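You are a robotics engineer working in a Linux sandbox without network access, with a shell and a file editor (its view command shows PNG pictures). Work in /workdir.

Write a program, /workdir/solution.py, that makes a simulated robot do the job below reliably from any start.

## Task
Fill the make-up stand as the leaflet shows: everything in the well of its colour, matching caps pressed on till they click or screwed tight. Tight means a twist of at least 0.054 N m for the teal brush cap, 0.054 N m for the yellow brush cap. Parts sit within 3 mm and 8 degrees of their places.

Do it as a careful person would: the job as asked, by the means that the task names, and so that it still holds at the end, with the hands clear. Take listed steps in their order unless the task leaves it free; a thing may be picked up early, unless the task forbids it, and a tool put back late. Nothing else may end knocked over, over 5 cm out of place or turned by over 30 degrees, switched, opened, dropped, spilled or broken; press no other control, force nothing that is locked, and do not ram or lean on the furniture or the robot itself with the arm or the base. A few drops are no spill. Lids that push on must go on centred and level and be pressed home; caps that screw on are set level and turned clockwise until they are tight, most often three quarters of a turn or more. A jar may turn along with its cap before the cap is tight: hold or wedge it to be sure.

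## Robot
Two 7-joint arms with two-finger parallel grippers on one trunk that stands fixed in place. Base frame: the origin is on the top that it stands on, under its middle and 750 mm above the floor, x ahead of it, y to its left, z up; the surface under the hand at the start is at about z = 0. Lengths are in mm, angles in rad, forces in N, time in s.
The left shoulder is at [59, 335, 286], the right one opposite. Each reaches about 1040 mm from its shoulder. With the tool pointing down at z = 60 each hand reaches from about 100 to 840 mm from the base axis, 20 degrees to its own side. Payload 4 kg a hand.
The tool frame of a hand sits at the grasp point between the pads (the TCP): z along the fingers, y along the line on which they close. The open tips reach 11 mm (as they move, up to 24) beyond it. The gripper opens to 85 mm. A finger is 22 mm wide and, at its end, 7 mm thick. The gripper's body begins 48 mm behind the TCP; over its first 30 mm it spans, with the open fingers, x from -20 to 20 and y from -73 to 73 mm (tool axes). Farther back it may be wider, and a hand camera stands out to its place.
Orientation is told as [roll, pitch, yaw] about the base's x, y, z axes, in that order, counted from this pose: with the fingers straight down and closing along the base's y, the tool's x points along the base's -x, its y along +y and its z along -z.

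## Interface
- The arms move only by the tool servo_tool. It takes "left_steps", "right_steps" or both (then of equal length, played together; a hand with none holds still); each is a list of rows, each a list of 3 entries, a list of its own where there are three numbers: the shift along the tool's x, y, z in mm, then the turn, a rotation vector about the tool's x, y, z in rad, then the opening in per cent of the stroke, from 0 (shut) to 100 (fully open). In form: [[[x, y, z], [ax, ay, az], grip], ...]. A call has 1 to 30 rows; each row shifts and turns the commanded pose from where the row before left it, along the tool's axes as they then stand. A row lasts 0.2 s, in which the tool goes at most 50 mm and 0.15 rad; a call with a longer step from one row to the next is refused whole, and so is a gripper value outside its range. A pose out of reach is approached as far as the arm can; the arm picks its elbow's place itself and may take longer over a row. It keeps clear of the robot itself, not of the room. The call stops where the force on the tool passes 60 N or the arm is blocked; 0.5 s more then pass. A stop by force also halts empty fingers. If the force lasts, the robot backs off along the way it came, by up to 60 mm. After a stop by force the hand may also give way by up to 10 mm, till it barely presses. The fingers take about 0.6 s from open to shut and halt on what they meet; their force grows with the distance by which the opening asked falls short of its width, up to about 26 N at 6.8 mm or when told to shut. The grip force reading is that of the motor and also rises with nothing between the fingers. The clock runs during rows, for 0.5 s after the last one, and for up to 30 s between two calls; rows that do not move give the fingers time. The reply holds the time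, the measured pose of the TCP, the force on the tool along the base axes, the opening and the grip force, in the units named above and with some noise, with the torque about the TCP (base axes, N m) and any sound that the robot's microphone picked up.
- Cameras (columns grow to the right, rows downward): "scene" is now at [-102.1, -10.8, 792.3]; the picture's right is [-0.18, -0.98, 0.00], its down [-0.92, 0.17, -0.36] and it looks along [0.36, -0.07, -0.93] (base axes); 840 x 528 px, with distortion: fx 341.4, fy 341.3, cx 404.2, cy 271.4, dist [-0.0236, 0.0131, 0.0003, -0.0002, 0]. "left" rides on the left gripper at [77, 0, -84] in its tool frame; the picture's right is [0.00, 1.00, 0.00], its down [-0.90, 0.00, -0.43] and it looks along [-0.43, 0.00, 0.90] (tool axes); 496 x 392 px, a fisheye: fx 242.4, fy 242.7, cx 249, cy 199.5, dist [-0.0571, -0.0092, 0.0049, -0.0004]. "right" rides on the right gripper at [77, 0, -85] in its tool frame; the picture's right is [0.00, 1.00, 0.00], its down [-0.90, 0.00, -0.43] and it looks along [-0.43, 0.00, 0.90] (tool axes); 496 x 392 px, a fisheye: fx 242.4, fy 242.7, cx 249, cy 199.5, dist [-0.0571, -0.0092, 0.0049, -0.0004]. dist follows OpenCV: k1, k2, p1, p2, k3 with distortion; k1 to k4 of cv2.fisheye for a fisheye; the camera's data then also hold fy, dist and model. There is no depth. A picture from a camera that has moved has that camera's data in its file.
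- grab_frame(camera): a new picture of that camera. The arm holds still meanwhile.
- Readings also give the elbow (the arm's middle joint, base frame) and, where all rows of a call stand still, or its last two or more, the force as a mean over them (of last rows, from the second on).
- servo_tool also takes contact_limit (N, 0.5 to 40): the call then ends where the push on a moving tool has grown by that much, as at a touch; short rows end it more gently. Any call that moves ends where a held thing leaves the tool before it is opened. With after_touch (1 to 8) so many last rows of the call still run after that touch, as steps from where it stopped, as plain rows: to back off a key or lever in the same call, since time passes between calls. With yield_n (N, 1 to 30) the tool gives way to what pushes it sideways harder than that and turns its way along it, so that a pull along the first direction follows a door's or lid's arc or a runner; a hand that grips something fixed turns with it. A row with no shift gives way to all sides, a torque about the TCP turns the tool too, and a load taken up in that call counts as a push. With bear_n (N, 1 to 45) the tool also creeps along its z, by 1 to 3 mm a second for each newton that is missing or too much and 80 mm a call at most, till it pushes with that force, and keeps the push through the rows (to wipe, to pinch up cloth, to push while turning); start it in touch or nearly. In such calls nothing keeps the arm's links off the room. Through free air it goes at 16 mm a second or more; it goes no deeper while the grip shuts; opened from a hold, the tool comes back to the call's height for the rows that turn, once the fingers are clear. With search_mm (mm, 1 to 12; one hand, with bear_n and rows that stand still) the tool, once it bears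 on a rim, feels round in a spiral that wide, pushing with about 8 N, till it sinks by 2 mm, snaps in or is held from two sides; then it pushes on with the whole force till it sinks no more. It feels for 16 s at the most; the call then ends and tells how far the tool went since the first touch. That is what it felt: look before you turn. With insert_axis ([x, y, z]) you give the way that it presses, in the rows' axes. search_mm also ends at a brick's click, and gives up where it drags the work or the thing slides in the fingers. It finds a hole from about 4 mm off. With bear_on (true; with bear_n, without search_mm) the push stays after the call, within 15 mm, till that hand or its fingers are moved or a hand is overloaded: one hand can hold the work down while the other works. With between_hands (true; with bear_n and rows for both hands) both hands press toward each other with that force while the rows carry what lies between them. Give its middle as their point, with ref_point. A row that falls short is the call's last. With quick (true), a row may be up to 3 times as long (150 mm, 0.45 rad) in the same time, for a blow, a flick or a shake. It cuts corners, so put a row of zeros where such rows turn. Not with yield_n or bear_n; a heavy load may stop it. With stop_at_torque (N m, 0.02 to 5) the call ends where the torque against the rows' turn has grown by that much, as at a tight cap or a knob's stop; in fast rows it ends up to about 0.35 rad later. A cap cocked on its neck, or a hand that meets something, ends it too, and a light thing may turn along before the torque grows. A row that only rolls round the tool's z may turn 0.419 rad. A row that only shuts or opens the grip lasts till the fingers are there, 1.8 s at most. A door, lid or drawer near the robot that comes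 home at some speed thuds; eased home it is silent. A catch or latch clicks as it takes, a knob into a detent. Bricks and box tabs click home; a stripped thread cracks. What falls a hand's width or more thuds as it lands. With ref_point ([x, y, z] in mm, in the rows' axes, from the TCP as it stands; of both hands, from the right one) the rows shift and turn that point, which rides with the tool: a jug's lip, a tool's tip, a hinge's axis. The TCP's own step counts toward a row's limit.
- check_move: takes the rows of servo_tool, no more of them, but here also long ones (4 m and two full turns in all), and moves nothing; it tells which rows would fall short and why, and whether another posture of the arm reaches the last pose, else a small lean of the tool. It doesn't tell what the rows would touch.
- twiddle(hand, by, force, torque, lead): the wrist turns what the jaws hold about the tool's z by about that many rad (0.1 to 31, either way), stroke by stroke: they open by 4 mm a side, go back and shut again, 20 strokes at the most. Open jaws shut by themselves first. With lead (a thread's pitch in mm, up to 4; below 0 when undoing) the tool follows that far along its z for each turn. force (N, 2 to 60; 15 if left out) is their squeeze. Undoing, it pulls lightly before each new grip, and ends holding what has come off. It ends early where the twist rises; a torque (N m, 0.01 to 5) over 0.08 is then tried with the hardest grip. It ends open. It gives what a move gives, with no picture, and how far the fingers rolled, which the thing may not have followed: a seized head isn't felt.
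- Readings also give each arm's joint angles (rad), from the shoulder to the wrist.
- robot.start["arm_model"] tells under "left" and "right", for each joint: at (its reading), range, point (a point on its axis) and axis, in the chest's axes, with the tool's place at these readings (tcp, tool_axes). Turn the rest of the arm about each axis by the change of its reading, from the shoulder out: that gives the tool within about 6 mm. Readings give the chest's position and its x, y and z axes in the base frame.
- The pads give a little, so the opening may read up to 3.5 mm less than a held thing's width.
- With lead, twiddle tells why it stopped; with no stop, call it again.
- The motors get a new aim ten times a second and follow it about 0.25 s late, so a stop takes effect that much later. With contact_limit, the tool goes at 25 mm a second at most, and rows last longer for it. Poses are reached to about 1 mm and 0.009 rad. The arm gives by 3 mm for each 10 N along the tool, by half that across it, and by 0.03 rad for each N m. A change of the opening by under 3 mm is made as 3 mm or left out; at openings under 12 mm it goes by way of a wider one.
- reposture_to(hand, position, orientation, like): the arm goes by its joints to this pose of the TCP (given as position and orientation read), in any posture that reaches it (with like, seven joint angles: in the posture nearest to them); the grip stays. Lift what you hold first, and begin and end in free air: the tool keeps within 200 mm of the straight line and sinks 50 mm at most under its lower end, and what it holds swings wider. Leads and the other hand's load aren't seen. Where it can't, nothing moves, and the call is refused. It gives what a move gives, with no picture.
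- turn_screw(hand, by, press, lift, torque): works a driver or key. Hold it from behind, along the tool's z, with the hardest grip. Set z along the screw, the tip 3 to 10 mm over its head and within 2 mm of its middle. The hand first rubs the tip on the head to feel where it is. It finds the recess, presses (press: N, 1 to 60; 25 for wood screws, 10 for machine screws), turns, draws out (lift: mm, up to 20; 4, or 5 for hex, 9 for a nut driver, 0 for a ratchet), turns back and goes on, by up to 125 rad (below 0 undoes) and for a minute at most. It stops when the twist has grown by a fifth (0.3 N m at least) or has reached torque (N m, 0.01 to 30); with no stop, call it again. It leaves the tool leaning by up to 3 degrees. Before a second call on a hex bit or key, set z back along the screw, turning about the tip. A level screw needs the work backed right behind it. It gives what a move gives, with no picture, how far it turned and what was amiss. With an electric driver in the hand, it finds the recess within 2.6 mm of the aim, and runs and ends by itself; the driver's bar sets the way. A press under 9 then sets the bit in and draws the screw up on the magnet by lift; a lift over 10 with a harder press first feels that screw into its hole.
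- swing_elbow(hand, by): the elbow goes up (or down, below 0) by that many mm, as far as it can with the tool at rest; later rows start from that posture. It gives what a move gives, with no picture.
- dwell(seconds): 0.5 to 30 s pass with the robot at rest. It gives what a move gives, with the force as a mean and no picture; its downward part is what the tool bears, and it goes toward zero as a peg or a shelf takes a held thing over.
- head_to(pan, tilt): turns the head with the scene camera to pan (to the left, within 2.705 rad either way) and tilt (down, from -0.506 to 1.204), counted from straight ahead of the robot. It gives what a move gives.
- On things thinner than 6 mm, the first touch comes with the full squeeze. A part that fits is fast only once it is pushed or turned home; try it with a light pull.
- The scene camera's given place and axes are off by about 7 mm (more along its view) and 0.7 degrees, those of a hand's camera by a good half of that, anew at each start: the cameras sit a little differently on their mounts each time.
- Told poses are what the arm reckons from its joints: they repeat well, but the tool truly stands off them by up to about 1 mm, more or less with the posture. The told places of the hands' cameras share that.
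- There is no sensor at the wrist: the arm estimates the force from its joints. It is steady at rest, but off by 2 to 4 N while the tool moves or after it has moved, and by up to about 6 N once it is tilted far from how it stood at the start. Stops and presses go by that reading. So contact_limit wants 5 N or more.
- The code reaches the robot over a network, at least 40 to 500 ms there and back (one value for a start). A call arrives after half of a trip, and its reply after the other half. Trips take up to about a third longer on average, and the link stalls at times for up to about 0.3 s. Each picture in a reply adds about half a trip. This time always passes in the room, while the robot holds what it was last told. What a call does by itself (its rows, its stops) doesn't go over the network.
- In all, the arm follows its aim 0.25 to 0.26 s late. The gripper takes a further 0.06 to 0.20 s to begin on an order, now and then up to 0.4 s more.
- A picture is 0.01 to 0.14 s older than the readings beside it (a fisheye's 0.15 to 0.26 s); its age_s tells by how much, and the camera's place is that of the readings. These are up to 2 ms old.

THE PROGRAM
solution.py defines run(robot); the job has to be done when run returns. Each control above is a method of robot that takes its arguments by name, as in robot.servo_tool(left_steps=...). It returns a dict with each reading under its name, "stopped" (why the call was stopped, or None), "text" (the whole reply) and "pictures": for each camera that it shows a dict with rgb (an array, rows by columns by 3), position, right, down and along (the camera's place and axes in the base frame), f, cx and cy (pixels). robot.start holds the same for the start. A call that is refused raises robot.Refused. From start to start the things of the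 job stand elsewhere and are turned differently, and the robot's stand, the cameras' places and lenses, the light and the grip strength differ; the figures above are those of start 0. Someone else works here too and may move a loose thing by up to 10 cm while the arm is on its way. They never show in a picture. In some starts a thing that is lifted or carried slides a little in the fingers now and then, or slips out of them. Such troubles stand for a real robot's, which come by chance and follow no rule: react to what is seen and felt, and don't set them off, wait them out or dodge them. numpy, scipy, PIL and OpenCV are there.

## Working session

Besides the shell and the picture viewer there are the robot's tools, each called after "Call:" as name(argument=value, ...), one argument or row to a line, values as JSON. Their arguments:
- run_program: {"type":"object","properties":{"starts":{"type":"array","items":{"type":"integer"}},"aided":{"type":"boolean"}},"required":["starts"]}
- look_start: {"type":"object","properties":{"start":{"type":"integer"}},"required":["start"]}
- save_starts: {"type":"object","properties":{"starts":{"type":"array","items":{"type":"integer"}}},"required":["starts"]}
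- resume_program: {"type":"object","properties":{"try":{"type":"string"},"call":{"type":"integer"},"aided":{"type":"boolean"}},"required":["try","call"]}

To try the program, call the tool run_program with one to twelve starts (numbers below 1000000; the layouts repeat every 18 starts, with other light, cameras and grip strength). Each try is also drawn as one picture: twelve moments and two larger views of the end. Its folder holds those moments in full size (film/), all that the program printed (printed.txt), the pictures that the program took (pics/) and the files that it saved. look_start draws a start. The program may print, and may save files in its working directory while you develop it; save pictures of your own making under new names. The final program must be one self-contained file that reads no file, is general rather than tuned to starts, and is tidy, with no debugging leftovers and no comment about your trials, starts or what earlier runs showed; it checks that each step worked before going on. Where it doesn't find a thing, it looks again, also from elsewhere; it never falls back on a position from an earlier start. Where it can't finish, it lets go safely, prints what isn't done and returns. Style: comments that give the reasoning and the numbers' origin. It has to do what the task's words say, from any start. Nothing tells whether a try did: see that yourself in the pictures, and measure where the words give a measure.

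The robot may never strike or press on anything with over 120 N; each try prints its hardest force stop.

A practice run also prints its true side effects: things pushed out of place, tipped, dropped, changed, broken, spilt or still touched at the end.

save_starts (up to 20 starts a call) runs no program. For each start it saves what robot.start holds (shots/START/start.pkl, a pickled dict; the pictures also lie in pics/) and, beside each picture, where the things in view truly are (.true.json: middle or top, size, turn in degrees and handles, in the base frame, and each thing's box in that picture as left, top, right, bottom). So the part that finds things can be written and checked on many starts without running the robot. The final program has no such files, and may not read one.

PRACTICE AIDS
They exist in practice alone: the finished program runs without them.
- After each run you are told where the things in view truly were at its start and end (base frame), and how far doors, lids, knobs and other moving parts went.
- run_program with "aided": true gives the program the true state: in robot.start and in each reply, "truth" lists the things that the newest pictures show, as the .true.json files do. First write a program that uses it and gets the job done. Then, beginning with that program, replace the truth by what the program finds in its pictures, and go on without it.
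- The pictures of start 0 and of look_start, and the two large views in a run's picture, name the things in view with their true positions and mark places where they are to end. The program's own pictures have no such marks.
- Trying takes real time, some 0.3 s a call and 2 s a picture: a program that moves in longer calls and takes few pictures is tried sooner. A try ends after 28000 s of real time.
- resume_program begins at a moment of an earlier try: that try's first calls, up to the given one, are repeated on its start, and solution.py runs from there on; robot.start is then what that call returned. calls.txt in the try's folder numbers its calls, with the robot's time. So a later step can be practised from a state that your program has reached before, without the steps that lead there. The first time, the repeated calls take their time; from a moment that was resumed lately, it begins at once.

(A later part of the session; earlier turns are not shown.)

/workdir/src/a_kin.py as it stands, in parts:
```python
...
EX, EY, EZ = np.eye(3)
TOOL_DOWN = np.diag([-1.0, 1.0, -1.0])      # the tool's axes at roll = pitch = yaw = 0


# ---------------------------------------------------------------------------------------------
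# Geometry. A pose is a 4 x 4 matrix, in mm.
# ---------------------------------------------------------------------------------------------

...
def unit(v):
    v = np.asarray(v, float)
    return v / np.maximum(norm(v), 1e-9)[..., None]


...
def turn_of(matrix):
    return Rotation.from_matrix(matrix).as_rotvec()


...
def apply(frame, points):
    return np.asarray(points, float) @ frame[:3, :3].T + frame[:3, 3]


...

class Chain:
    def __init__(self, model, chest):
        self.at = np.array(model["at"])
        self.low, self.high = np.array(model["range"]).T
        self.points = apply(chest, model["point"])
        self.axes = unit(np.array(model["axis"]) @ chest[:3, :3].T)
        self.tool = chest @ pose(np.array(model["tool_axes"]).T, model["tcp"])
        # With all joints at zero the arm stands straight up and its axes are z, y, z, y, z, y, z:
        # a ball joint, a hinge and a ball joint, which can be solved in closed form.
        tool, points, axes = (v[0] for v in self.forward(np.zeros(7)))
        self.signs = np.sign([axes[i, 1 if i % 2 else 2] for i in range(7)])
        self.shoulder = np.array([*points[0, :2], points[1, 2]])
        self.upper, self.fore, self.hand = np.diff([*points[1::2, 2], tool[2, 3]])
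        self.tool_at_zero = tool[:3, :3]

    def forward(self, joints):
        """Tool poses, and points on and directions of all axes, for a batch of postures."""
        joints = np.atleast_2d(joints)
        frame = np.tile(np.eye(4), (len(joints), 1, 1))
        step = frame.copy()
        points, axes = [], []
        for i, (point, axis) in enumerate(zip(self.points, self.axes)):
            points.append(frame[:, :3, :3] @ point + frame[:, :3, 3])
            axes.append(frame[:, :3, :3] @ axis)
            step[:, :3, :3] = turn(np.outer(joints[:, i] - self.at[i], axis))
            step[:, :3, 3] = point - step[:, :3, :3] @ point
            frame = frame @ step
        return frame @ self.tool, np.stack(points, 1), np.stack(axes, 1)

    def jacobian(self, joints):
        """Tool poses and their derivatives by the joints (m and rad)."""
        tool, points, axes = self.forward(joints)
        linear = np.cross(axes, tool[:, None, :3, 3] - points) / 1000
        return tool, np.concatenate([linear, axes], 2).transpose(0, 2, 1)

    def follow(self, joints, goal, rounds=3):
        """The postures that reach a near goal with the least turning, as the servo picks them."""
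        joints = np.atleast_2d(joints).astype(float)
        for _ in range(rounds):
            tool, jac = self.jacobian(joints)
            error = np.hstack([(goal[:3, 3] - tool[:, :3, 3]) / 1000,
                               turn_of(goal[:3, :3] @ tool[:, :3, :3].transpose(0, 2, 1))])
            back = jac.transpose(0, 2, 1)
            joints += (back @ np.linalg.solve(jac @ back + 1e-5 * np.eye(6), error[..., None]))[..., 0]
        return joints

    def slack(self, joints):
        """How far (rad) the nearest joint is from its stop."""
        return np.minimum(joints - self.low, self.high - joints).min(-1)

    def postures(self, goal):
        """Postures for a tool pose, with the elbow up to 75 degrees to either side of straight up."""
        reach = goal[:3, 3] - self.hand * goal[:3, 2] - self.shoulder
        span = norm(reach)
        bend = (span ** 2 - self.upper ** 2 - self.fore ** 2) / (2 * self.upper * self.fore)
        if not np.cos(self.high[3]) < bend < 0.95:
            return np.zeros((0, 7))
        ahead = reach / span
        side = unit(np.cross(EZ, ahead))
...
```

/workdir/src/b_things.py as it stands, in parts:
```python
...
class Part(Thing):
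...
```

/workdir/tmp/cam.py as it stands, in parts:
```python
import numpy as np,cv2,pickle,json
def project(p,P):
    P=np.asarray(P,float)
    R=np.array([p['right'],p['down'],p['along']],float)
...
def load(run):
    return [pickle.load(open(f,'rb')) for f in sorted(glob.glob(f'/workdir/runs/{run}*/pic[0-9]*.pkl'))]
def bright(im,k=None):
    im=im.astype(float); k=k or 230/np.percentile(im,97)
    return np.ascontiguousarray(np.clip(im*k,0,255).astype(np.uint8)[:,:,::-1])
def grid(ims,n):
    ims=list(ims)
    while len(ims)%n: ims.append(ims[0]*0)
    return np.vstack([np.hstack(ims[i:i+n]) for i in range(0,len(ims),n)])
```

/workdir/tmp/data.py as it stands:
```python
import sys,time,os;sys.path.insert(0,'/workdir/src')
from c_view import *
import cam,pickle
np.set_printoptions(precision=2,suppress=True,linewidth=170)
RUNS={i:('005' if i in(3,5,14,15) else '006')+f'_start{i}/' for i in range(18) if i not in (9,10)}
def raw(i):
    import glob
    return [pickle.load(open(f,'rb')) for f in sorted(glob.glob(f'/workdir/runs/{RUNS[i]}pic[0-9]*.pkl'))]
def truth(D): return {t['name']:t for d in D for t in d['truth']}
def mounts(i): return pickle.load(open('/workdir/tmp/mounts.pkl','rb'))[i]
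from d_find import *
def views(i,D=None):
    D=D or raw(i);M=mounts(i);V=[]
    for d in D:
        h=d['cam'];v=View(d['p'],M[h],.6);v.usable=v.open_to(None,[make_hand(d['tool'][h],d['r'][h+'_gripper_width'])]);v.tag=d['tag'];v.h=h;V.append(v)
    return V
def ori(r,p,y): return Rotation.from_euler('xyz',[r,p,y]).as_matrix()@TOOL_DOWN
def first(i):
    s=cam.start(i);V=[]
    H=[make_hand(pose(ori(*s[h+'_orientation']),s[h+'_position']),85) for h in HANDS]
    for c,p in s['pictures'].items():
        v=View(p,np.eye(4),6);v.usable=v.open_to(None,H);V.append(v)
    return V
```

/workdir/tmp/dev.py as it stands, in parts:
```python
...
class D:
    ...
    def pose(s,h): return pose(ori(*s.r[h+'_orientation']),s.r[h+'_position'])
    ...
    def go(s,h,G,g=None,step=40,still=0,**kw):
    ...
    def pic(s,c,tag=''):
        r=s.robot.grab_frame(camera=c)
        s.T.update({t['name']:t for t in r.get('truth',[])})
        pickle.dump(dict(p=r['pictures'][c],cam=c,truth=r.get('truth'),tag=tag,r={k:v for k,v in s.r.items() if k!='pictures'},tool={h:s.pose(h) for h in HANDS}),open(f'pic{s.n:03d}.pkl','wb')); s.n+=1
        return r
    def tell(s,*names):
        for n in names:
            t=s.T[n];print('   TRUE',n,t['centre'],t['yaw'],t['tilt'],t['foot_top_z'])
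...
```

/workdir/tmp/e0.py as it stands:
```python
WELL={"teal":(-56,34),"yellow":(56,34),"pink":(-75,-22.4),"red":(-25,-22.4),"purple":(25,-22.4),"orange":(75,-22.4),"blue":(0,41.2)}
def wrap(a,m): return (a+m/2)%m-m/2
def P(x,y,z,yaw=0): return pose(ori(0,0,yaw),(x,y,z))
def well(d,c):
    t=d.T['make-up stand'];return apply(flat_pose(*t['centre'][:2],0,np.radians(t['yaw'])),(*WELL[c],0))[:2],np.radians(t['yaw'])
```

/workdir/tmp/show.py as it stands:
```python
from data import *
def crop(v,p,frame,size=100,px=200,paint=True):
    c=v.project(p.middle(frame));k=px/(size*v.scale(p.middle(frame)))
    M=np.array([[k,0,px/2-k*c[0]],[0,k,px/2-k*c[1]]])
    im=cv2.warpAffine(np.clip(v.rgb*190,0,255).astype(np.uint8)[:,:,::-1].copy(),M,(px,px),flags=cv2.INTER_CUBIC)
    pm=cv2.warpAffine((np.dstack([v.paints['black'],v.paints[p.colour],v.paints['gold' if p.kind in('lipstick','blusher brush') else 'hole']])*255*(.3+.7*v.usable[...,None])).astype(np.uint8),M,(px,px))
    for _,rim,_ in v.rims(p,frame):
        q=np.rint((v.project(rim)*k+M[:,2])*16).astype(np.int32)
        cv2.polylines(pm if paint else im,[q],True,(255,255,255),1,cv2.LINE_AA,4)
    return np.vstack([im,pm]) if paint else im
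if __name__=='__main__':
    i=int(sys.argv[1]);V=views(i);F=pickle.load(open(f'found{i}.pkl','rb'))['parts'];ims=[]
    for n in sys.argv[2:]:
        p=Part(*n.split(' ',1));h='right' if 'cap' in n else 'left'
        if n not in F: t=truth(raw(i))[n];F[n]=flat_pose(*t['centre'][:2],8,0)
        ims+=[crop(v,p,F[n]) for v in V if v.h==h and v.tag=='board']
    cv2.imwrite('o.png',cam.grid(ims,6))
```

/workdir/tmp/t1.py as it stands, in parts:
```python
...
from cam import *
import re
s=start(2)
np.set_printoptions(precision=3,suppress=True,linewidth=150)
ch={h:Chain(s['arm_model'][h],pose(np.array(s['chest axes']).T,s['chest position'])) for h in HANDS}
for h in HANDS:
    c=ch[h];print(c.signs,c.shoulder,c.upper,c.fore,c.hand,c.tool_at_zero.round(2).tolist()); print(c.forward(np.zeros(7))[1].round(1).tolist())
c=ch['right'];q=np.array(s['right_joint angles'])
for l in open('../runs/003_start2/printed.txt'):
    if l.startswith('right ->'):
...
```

View /workdir/tmp/o.png

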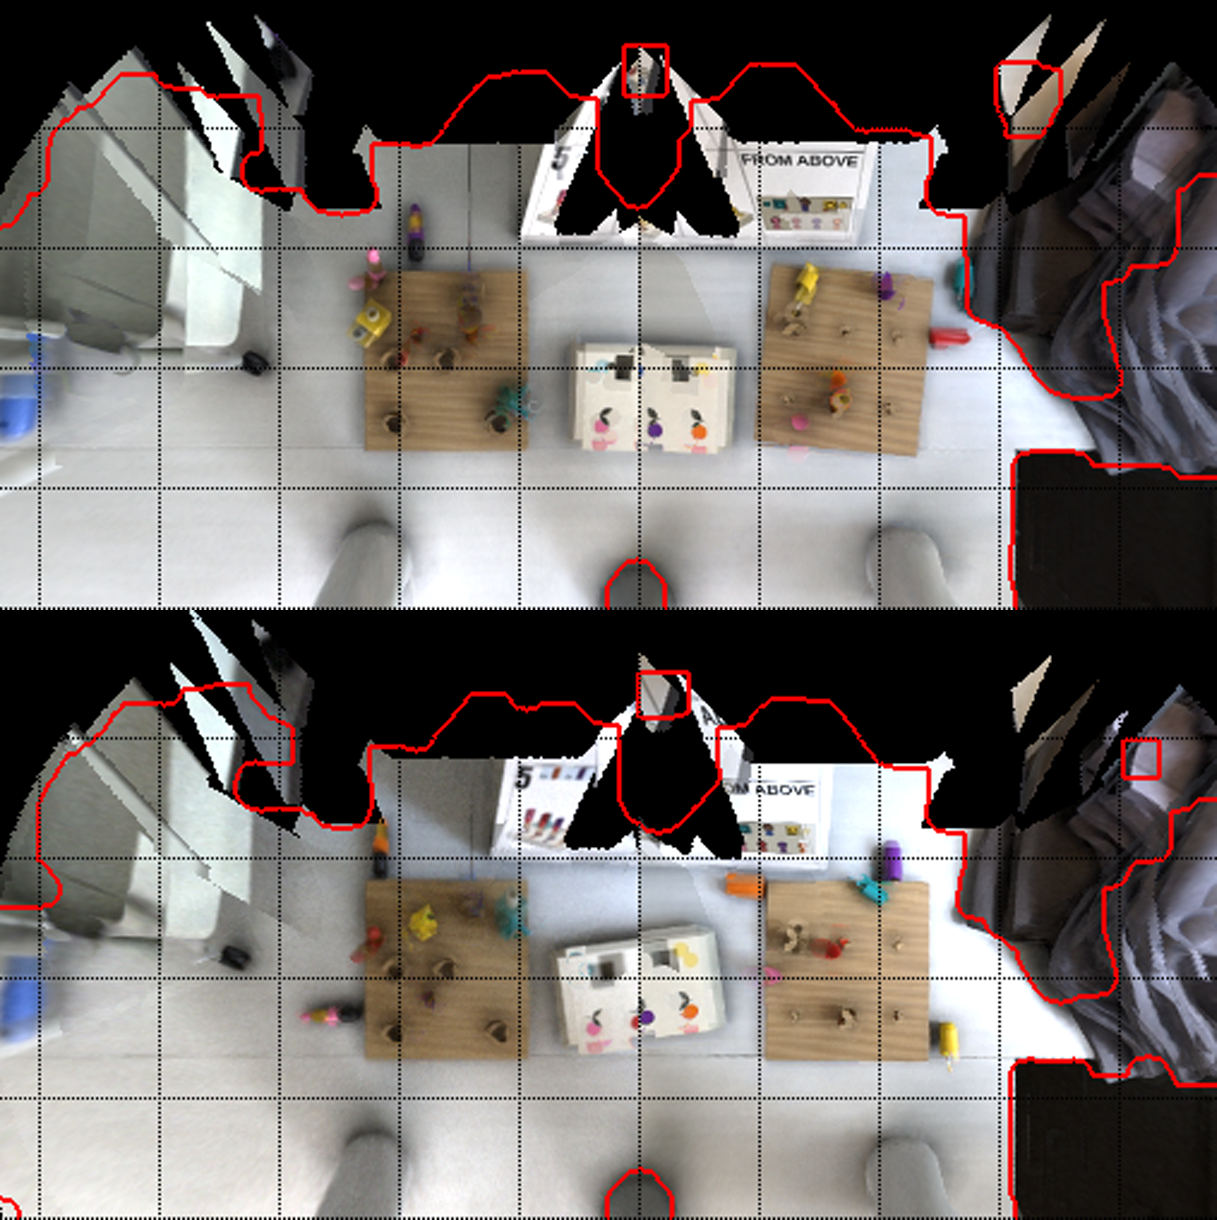

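```bash
cd /workdir/tmp; python3 - <<'E'
from data import *
from show import crop
ims=[]
for i,n in ((13,'teal brush cap'),(6,'teal brush cap'),(14,'teal brush cap'),(15,'yellow brush cap'),(8,'yellow brush cap'),(12,'yellow brush cap'),(5,'yellow nail polish'),(3,'purple lipstick cap')):
    V=views(i);p=Part(*n.split(' ',1));h='right' if 'cap' in n else 'left';t=truth(raw(i)[:6])[n]
    f=pose(np.eye(3),np.array(t['centre'])-(p.low+p.high)/2)
    ims+=[crop(v,p,f,150)[:200] for v in V if v.h==h and v.tag=='board']
cv2.imwrite('o.png',cam.grid(ims,6))
E
```

```text
(no output)
```

View /workdir/tmp/o.png

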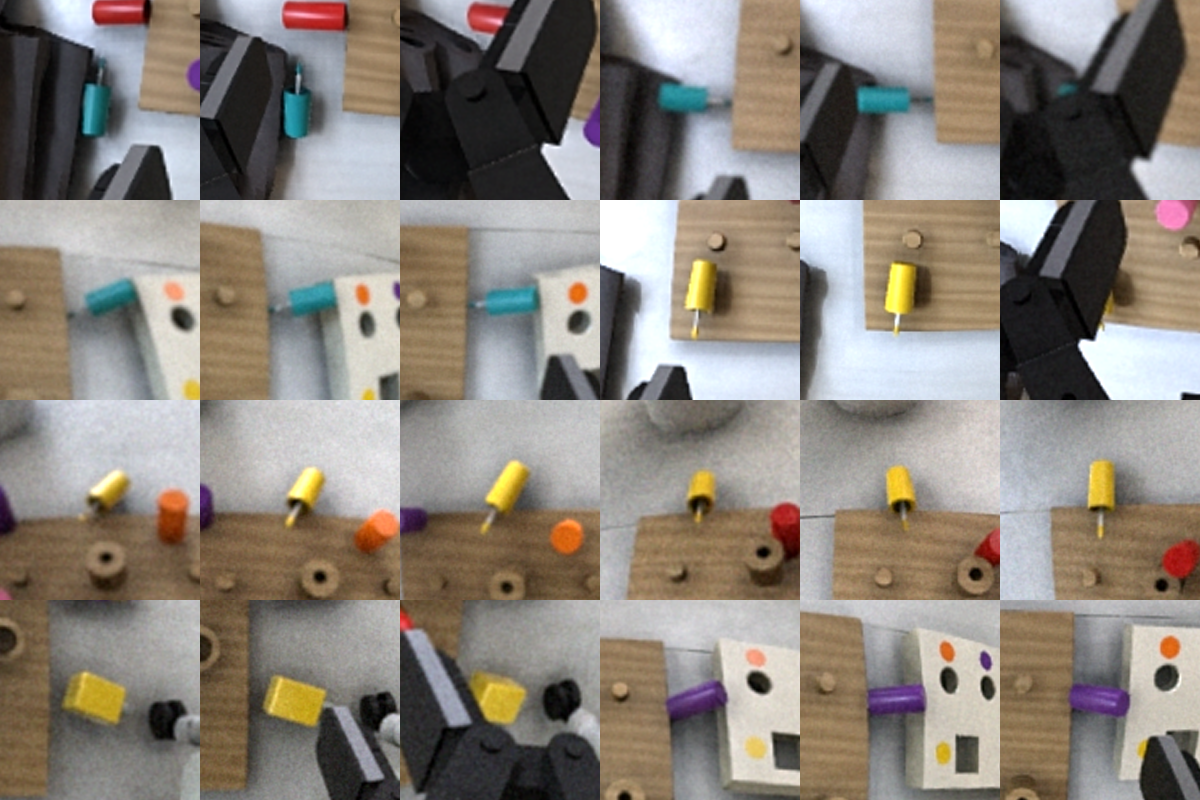

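```bash
cd /workdir; cat > tmp/e3.py <<'E'
def run(robot):
    d=D(robot);h='right';d.quiet=1;d.rep=lambda *a:0
    d.go(h,P(400,-390,160),0,still=2);d.pic(h);d.tell('teal brush cap')
    for x,ys in ((455,(-405,-412,-420,-430,-445,-470,-500,-540)),(385,(-425,-440,-470,-520)),(330,(-470,-500,-540)),(280,(-560,-600))):
        for y in ys:
            z=150 if y<-460 else 90
            d.go(h,P(x,y,z),still=1);d.go(h,P(x,y,22),step=5,contact_limit=6);print(x,y,round(d.pose(h)[2,3]-23.9,1),d.r[h+'_wrist_force'],end='; ')
            d.go(h,P(x,y,150 if y<-440 else 90))
    d.go(h,P(400,-390,160),0,still=2);d.pic(h);d.tell('teal brush cap')
    d.go(h,P(300,-400,300),0)
    for pan in (.7,-.7):
        robot.head_to(pan=pan,tilt=.3);d.pic('scene')
E
cat src/a_kin.py tmp/arm.py tmp/dev.py tmp/e0.py tmp/e3.py > solution.py
```

```text
(no output)
```

Call:
run_program(
  starts=[13],
  aided=true,
)

```text
start 13: the program ran to its end; ended at 120 s after 60 calls; force stops 0; side effects: none; picture: runs/013_start13/film.png
truly, at the start (base frame, mm): make-up stand middle [267.0, -15.0, 15.0], turned -92.0 degrees; pink lipstick middle [411.0, 323.0, 44.0], turned -68.0 degrees; red lipstick middle [337.0, 276.0, 44.0], turned -174.0 degrees; purple lipstick middle [468.0, 277.0, 9.0], turned 89.0 degrees; orange lipstick middle [339.0, 211.0, 44.0], turned -4.0 degrees; teal nail polish middle [264.0, 162.0, 33.0], turned -33.0 degrees; yellow nail polish middle [358.0, 326.0, 33.0], turned -36.0 degrees; blue blusher brush middle [385.0, 210.0, 65.0], turned 90.0 degrees; pink lipstick cap middle [235.0, -203.0, 30.0], turned 132.0 degrees; red lipstick cap middle [341.0, -381.0, 10.0], turned -1.0 degrees; purple lipstick cap middle [393.0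, -305.0, 30.0], turned 1.0 degrees; orange lipstick cap middle [288.0, -248.0, 30.0], turned -58.0 degrees; teal brush cap middle [403.0, -397.0, 10.0], turned -97.0 degrees; yellow brush cap middle [395.0, -206.0, 18.0], turned 62.0 degrees; make-up stand leaflet middle [549.0, -60.0, 133.0], turned -91.0 degrees; make-up stand parts board middle [310.0, 240.0, 16.0], turned -90.0 degrees
truly, at the end (base frame, mm): make-up stand middle [267.0, -15.0, 15.0], turned -92.0 degrees; pink lipstick middle [411.0, 323.0, 44.0], turned -68.0 degrees; red lipstick middle [337.0, 276.0, 44.0], turned -174.0 degrees; purple lipstick middle [468.0, 277.0, 9.0], turned 89.0 degrees; orange lipstick middle [339.0, 211.0, 44.0], turned -4.0 degrees; teal nail polish middle [264.0, 162.0, 33.0], turned -33.0 degrees; yellow nail polish middle [358.0, 326.0, 33.0], turned -36.0 degrees; blue blusher brush middle [385.0, 210.0, 65.0], turned 90.0 degrees; pink lipstick cap middle [235.0, -203.0, 30.0], turned 132.0 degrees; red lipstick cap middle [341.0, -381.0, 10.0], turned -1.0 degrees; purple lipstick cap middle [393.0, -305.0, 30.0], turned 1.0 degrees; orange lipstick cap middle [288.0, -248.0, 30.0], turned -58.0 degrees; teal brush cap middle [403.0, -395.0, 10.0], turned -97.0 degrees; yellow brush cap middle [395.0, -206.0, 18.0], turned 62.0 degrees; make-up stand parts board middle [310.0, 240.0, 16.0], turned -90.0 degrees; make-up stand leaflet middle [549.0, -60.0, 133.0], turned -91.0 degrees
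   TRUE teal brush cap [403.0, -397.0, 10.0] -97.0 92 [-2.0, 22.0]
455 -405 -0.2 [0.3, 1.2, 1.7]; 455 -412 3.7 [-0.4, 1.3, 2.8]; 455 -420 6.9 [1.7, -0.2, 4.2]; 455 -430 8.9 [1.2, 0.7, 2.8]; 455 -445 11.4 [-0.5, 1.2, 4.6]; 455 -470 17.8 [0.1, -0.2, 3.2]; 455 -500 19.4 [-1.6, 0.5, 4.7]; 455 -540 70.0 [0.9, 3.0, 3.1]; 385 -425 9.0 [-0.8, 0.8, 3.1]; 385 -440 16.1 [-1.2, 0.7, 2.9]; 385 -470 17.7 [-0.5, -0.3, 3.4]; 385 -520 45.6 [1.5, 1.9, 5.2]; 330 -470 -0.1 [0.1, 0.5, 2.5]; 330 -500 14.8 [0.1, 1.1, 3.8]; 330 -540 39.9 [1.1, 0.2, 5.1]; 280 -560 24.5 [-0.4, 1.8, 3.8]; 280 -600 33.7 [0.1, -0.4, 2.4];    TRUE teal brush cap [403.0, -395.0, 10.0] -97.0 92 [-2.0, 22.0]
```

```bash
cd /workdir/tmp; python3 - <<'E'
import cam,cv2,numpy as np
D=cam.load('013')
a=[cv2.resize(cam.bright(d['p']['rgb']),(620,490)) for d in D[:2]];b=[cv2.resize(cam.bright(d['p']['rgb']),(620,390)) for d in D[2:]]
cv2.imwrite('o.png',np.vstack([np.hstack(a),np.hstack(b)]))
E
```

```text
(no output)
```

View /workdir/tmp/o.png

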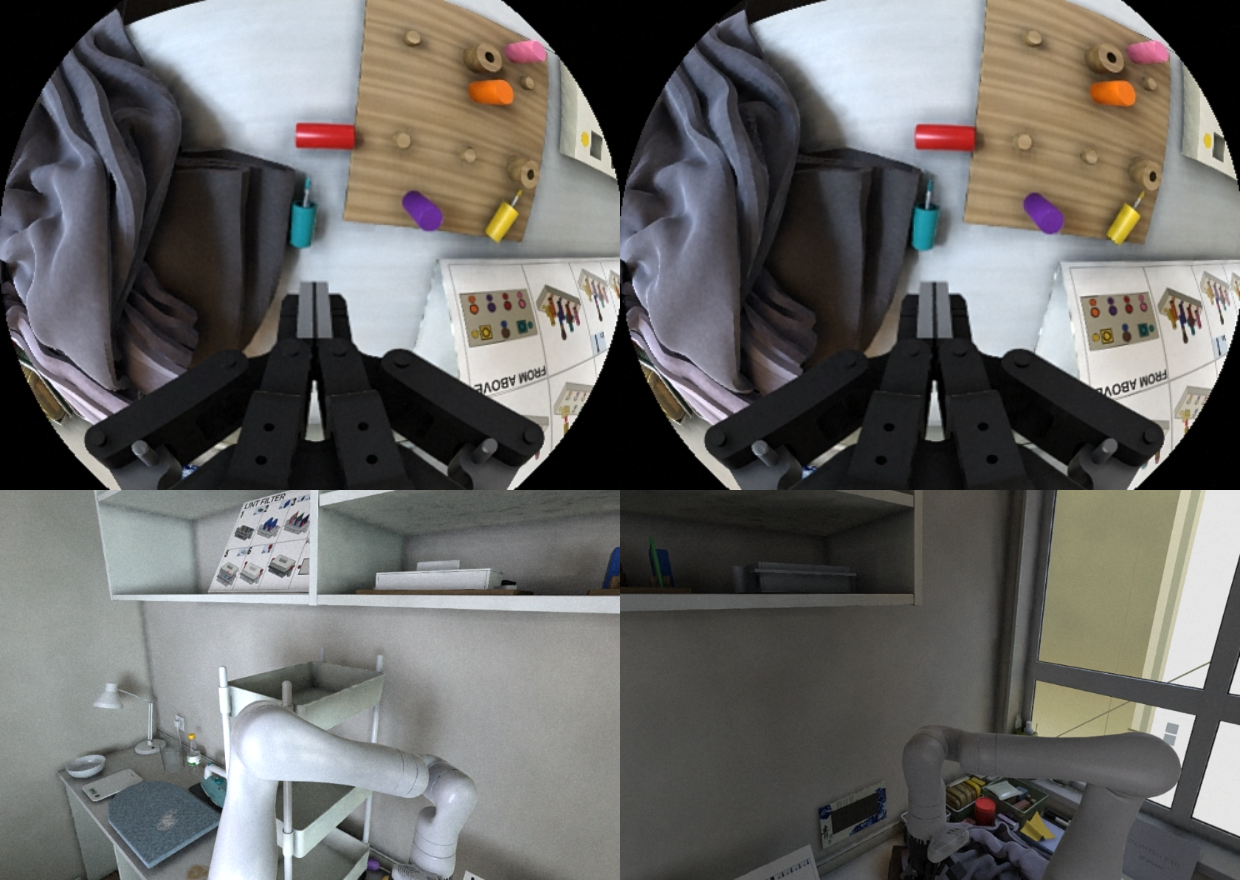

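```bash
cd /workdir
python3 - <<'E'
import sys;sys.path.insert(0,'tmp')
import cam,numpy as np
D=cam.load('013')
for d in D[2:]:
    p=d['p'];print(p['position'])
p=D[2]['p']
for x in (350,400,450):
    print(x,[(z,(cam.project(p,[x,(x-p['position'][0])*np.tan(.7)+p['position'][1],z])*620/840+(0,490)).round()) for z in (820,840,860,880)])
E
python3 - <<'E'
s=open('/workdir/src/a_kin.py').read()
old=s[s.index("class Chain:"):s.index("    def slack(self")]
new='''class Chain:
    def __init__(self, model, chest):
        self.at = np.array(model["at"])
        self.low, self.high = np.array(model["range"]).T
        self.points = apply(chest, model["point"])
        self.axes = unit(np.array(model["axis"]) @ chest[:3, :3].T)
        self.tool = chest @ pose(np.array(model["tool_axes"]).T, model["tcp"])
        self.twists = np.zeros((7, 4, 4))
        self.twists[:, :3, :3] = np.cross(np.eye(3), self.axes[:, None])
        self.twists[:, :3, 3] = np.cross(self.points, self.axes)
        # With all joints at zero the arm stands straight up and its axes are z, y, z, y, z, y, z:
        # a ball joint, a hinge and a ball joint, which can be solved in closed form.
        tool, points, axes = (v[0] for v in self.forward(np.zeros(7)))
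        self.signs = np.sign([axes[i, 1 if i % 2 else 2] for i in range(7)])
        self.shoulder = np.array([*points[0, :2], points[1, 2]])
        self.upper, self.fore, self.hand = np.diff([*points[1::2, 2], tool[2, 3]])
        self.tool_at_zero = tool[:3, :3]

    def forward(self, joints):
        """Tool poses, and points on and directions of all axes, for a batch of postures."""
        frame, points, axes = np.eye(4), [], []
        for angle, twist, point, axis in zip((np.atleast_2d(joints) - self.at).T[..., None, None],
                                             self.twists, self.points, self.axes):
            frame = frame @ (np.eye(4) + np.sin(angle) * twist + (1 - np.cos(angle)) * (twist @ twist))
            points.append(frame[:, :3, :3] @ point + frame[:, :3, 3])
            axes.append(frame[:, :3, :3] @ axis)
        return frame @ self.tool, np.stack(points, 1), np.stack(axes, 1)

    def jacobian(self, joints):
        """Tool poses and their derivatives by the joints (m and rad)."""
        tool, points, axes = self.forward(joints)
        linear = np.cross(axes, tool[:, None, :3, 3] - points) / 1000
        return tool, np.concatenate([linear, axes], 2).transpose(0, 2, 1)

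    def follow(self, joints, goal, rounds=3):
        """The postures that reach near goals with the least turning, as the servo picks them."""
        joints = np.atleast_2d(joints).astype(float)
        for _ in range(rounds):
            tool, jac = self.jacobian(joints)
            error = np.hstack([(goal[..., :3, 3] - tool[:, :3, 3]) / 1000,
                               turn_of(goal[..., :3, :3] @ tool[:, :3, :3].transpose(0, 2, 1))])
            back = jac.transpose(0, 2, 1)
            joints += (back @ np.linalg.solve(jac @ back + 1e-5 * np.eye(6), error[..., None]))[..., 0]
        return joints

    def agility(self, joints):
        """The least tool motion (m or rad) that one rad of joint motion can give: 0 where the arm locks."""
        jac = self.jacobian(joints)[1]
        return np.sqrt(abs(np.linalg.eigvalsh(jac @ jac.transpose(0, 2, 1))[:, 0]))

'''
s=s.replace(old,new)
s=s.replace('''    return np.asarray(points, float) @ frame[:3, :3].T + frame[:3, 3]
''','''    """Points moved by a pose, or by each of a stack of poses."""
    place = frame[:, None, :3, 3] if frame.ndim == 3 else frame[:3, 3]
    return np.asarray(points, float) @ np.swapaxes(frame[..., :3, :3], -1, -2) + place
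''')
s=s.replace("import numpy as np\nimport cv2\n","import re\nfrom collections import namedtuple\nfrom functools import lru_cache\nfrom itertools import permutations, product\n\nimport cv2\nimport numpy as np\n")
s=s.replace('''at roll = pitch = yaw = 0
''','''at roll = pitch = yaw = 0


class Hitch(Exception):
    """A step did not go as planned. The hands go clear, and the step is tried again after a new look."""
''')
open('/workdir/src/a_kin.py','w').write(s)
E
python3 -c "import scipy,numpy,cv2,sys;print(scipy.__version__,numpy.__version__,cv2.__version__,sys.version)"
```

```text
[-82.6  65.2 869.6]
[-82.5 -65.  869.6]
350 [(820, array([298., 621.])), (840, array([298., 610.])), (860, array([298., 598.])), (880, array([298., 585.]))]
400 [(820, array([298., 618.])), (840, array([298., 608.])), (860, array([298., 597.])), (880, array([298., 586.]))]
450 [(820, array([298., 616.])), (840, array([298., 606.])), (860, array([298., 596.])), (880, array([298., 586.]))]
1.16.1 2.3.5 4.12.0 3.13.15 (main, Aug  5 2026, 12:25:43) [GCC 15.3.0]
```

```bash
cd /workdir && ls && ls src tmp | head -100 && cat src/a_kin.py
```

```text
pics
runs
shots
solution.py
src
start0
tmp
src:
a_kin.py
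b_things.py
c_view.py
d_find.py

tmp:
arm.py
base0.py
cam.py
data.py
dev.py
e0.py
e1.py
e2.py
e3.py
found0.pkl
found1.pkl
found11.pkl
found12.pkl
found13.pkl
found14.pkl
found15.pkl
found16.pkl
found17.pkl
found2.pkl
found3.pkl
found4.pkl
found5.pkl
found6.pkl
found7.pkl
found8.pkl
m.png
m0.png
m1.png
m2.png
mount9left.npy
mount9right.npy
mounts.pkl
o.png
o1.png
samples.pkl
show.py
t1.py
t10.py
t11.py
t12.py
t13.py
t14.py
t15.py
t2.py
t3.py
t4.py
t5.py
t6.py
t7.py
t8.py
t9.py
import re
from collections import namedtuple
from functools import lru_cache
from itertools import permutations, product

import cv2
import numpy as np
from scipy.optimize import least_squares
from scipy.spatial.transform import Rotation

HANDS = ("left", "right")
EX, EY, EZ = np.eye(3)
TOOL_DOWN = np.diag([-1.0, 1.0, -1.0])      # the tool's axes at roll = pitch = yaw = 0


class Hitch(Exception):
    """A step did not go as planned. The hands go clear, and the step is tried again after a new look."""


# ---------------------------------------------------------------------------------------------
# Geometry. A pose is a 4 x 4 matrix, in mm.
# ---------------------------------------------------------------------------------------------

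def norm(v):
    return np.linalg.norm(v, axis=-1)


def unit(v):
    v = np.asarray(v, float)
    return v / np.maximum(norm(v), 1e-9)[..., None]


def turn(vector):
    return Rotation.from_rotvec(vector).as_matrix()


def turn_of(matrix):
    return Rotation.from_matrix(matrix).as_rotvec()


def pose(axes=np.eye(3), at=(0, 0, 0)):
    result = np.eye(4)
    result[:3, :3], result[:3, 3] = axes, at
    return result


def inverse(frame):
    return pose(frame[:3, :3].T, -frame[:3, :3].T @ frame[:3, 3])


def apply(frame, points):
    """Points moved by a pose, or by each of a stack of poses."""
    place = frame[:, None, :3, 3] if frame.ndim == 3 else frame[:3, 3]
    return np.asarray(points, float) @ np.swapaxes(frame[..., :3, :3], -1, -2) + place


def shifted(frame, by):
    return pose(frame[:3, :3], frame[:3, 3] + by)


def flat_pose(x, y, z, yaw):
    return pose(turn(yaw * EZ), (x, y, z))


def yaw_of(frame):
    return np.arctan2(frame[1, 0], frame[0, 0])


def heading(angle):
    return np.array([np.cos(angle), np.sin(angle), 0.0])


def axes_from(z, y):
    """Right-handed axes with this z and, as nearly as may be, this y."""
    z = unit(z)
    x = unit(np.cross(y, z))
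    return np.column_stack([x, np.cross(z, x), z])


def angle_between(a, b):
    return np.arccos(np.clip(unit(a) @ unit(b), -1, 1))


def between(a, b, share):
    """The pose that lies this share of the way from a to b."""
    twist = turn_of(a[:3, :3].T @ b[:3, :3])
    return pose(a[:3, :3] @ turn(share * twist), a[:3, 3] + share * (b[:3, 3] - a[:3, 3]))


def apart(a, b):
    """Distance (mm) and angle (rad) between two poses."""
    return norm(a[:3, 3] - b[:3, 3]), norm(turn_of(a[:3, :3].T @ b[:3, :3]))


# ---------------------------------------------------------------------------------------------
# The arms' kinematics, from robot.start["arm_model"]
# ---------------------------------------------------------------------------------------------

class Chain:
    def __init__(self, model, chest):
        self.at = np.array(model["at"])
        self.low, self.high = np.array(model["range"]).T
        self.points = apply(chest, model["point"])
        self.axes = unit(np.array(model["axis"]) @ chest[:3, :3].T)
        self.tool = chest @ pose(np.array(model["tool_axes"]).T, model["tcp"])
        self.twists = np.zeros((7, 4, 4))
        self.twists[:, :3, :3] = np.cross(np.eye(3), self.axes[:, None])
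        self.twists[:, :3, 3] = np.cross(self.points, self.axes)
        # With all joints at zero the arm stands straight up and its axes are z, y, z, y, z, y, z:
        # a ball joint, a hinge and a ball joint, which can be solved in closed form.
        tool, points, axes = (v[0] for v in self.forward(np.zeros(7)))
        self.signs = np.sign([axes[i, 1 if i % 2 else 2] for i in range(7)])
        self.shoulder = np.array([*points[0, :2], points[1, 2]])
        self.upper, self.fore, self.hand = np.diff([*points[1::2, 2], tool[2, 3]])
        self.tool_at_zero = tool[:3, :3]

    def forward(self, joints):
        """Tool poses, and points on and directions of all axes, for a batch of postures."""
        frame, points, axes = np.eye(4), [], []
        for angle, twist, point, axis in zip((np.atleast_2d(joints) - self.at).T[..., None, None],
                                             self.twists, self.points, self.axes):
            frame = frame @ (np.eye(4) + np.sin(angle) * twist + (1 - np.cos(angle)) * (twist @ twist))
            points.append(frame[:, :3, :3] @ point + frame[:, :3, 3])
            axes.append(frame[:, :3, :3] @ axis)
        return frame @ self.tool, np.stack(points, 1), np.stack(axes, 1)

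    def jacobian(self, joints):
        """Tool poses and their derivatives by the joints (m and rad)."""
        tool, points, axes = self.forward(joints)
        linear = np.cross(axes, tool[:, None, :3, 3] - points) / 1000
        return tool, np.concatenate([linear, axes], 2).transpose(0, 2, 1)

    def follow(self, joints, goal, rounds=3):
        """The postures that reach near goals with the least turning, as the servo picks them."""
        joints = np.atleast_2d(joints).astype(float)
        for _ in range(rounds):
            tool, jac = self.jacobian(joints)
            error = np.hstack([(goal[..., :3, 3] - tool[:, :3, 3]) / 1000,
                               turn_of(goal[..., :3, :3] @ tool[:, :3, :3].transpose(0, 2, 1))])
            back = jac.transpose(0, 2, 1)
            joints += (back @ np.linalg.solve(jac @ back + 1e-5 * np.eye(6), error[..., None]))[..., 0]
        return joints

    def agility(self, joints):
        """The least tool motion (m or rad) that one rad of joint motion can give: 0 where the arm locks."""
        jac = self.jacobian(joints)[1]
        return np.sqrt(abs(np.linalg.eigvalsh(jac @ jac.transpose(0, 2, 1))[:, 0]))

    def slack(self, joints):
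        """How far (rad) the nearest joint is from its stop."""
        return np.minimum(joints - self.low, self.high - joints).min(-1)

    def postures(self, goal):
        """Postures for a tool pose, with the elbow up to 75 degrees to either side of straight up."""
        reach = goal[:3, 3] - self.hand * goal[:3, 2] - self.shoulder
        span = norm(reach)
        bend = (span ** 2 - self.upper ** 2 - self.fore ** 2) / (2 * self.upper * self.fore)
        if not np.cos(self.high[3]) < bend < 0.95:
            return np.zeros((0, 7))
        ahead = reach / span
        side = unit(np.cross(EZ, ahead))
        swing = np.radians(np.arange(-75, 76, 15))[:, None]
        out = np.cos(swing) * np.cross(ahead, side) + np.sin(swing) * side
        along = (span ** 2 + self.upper ** 2 - self.fore ** 2) / (2 * span * self.upper)
        upper, hinge = along * ahead + np.sqrt(1 - along ** 2) * out, np.cross(out, ahead)
        shoulder = np.stack([np.cross(hinge, upper), hinge, upper], 2)
        elbow = np.arccos(bend)
        wrist = (shoulder @ turn(elbow * EY)).transpose(0, 2, 1) @ goal[:3, :3] @ self.tool_at_zero.T

        def ball(m):
            angles = np.column_stack([np.arctan2(m[:, 1, 2], m[:, 0, 2]),
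                                      np.arccos(np.clip(m[:, 2, 2], -1, 1)),
                                      np.arctan2(m[:, 2, 1], -m[:, 2, 0])])
            return angles, angles * (1, -1, 1) + (np.pi, 0, np.pi)

        joints = np.vstack([np.column_stack([a, np.full(len(a), elbow), b])
                            for a in ball(shoulder) for b in ball(wrist)])
        joints = (joints * self.signs + np.pi) % (2 * np.pi) - np.pi
        return joints[self.slack(joints) > 0]
```

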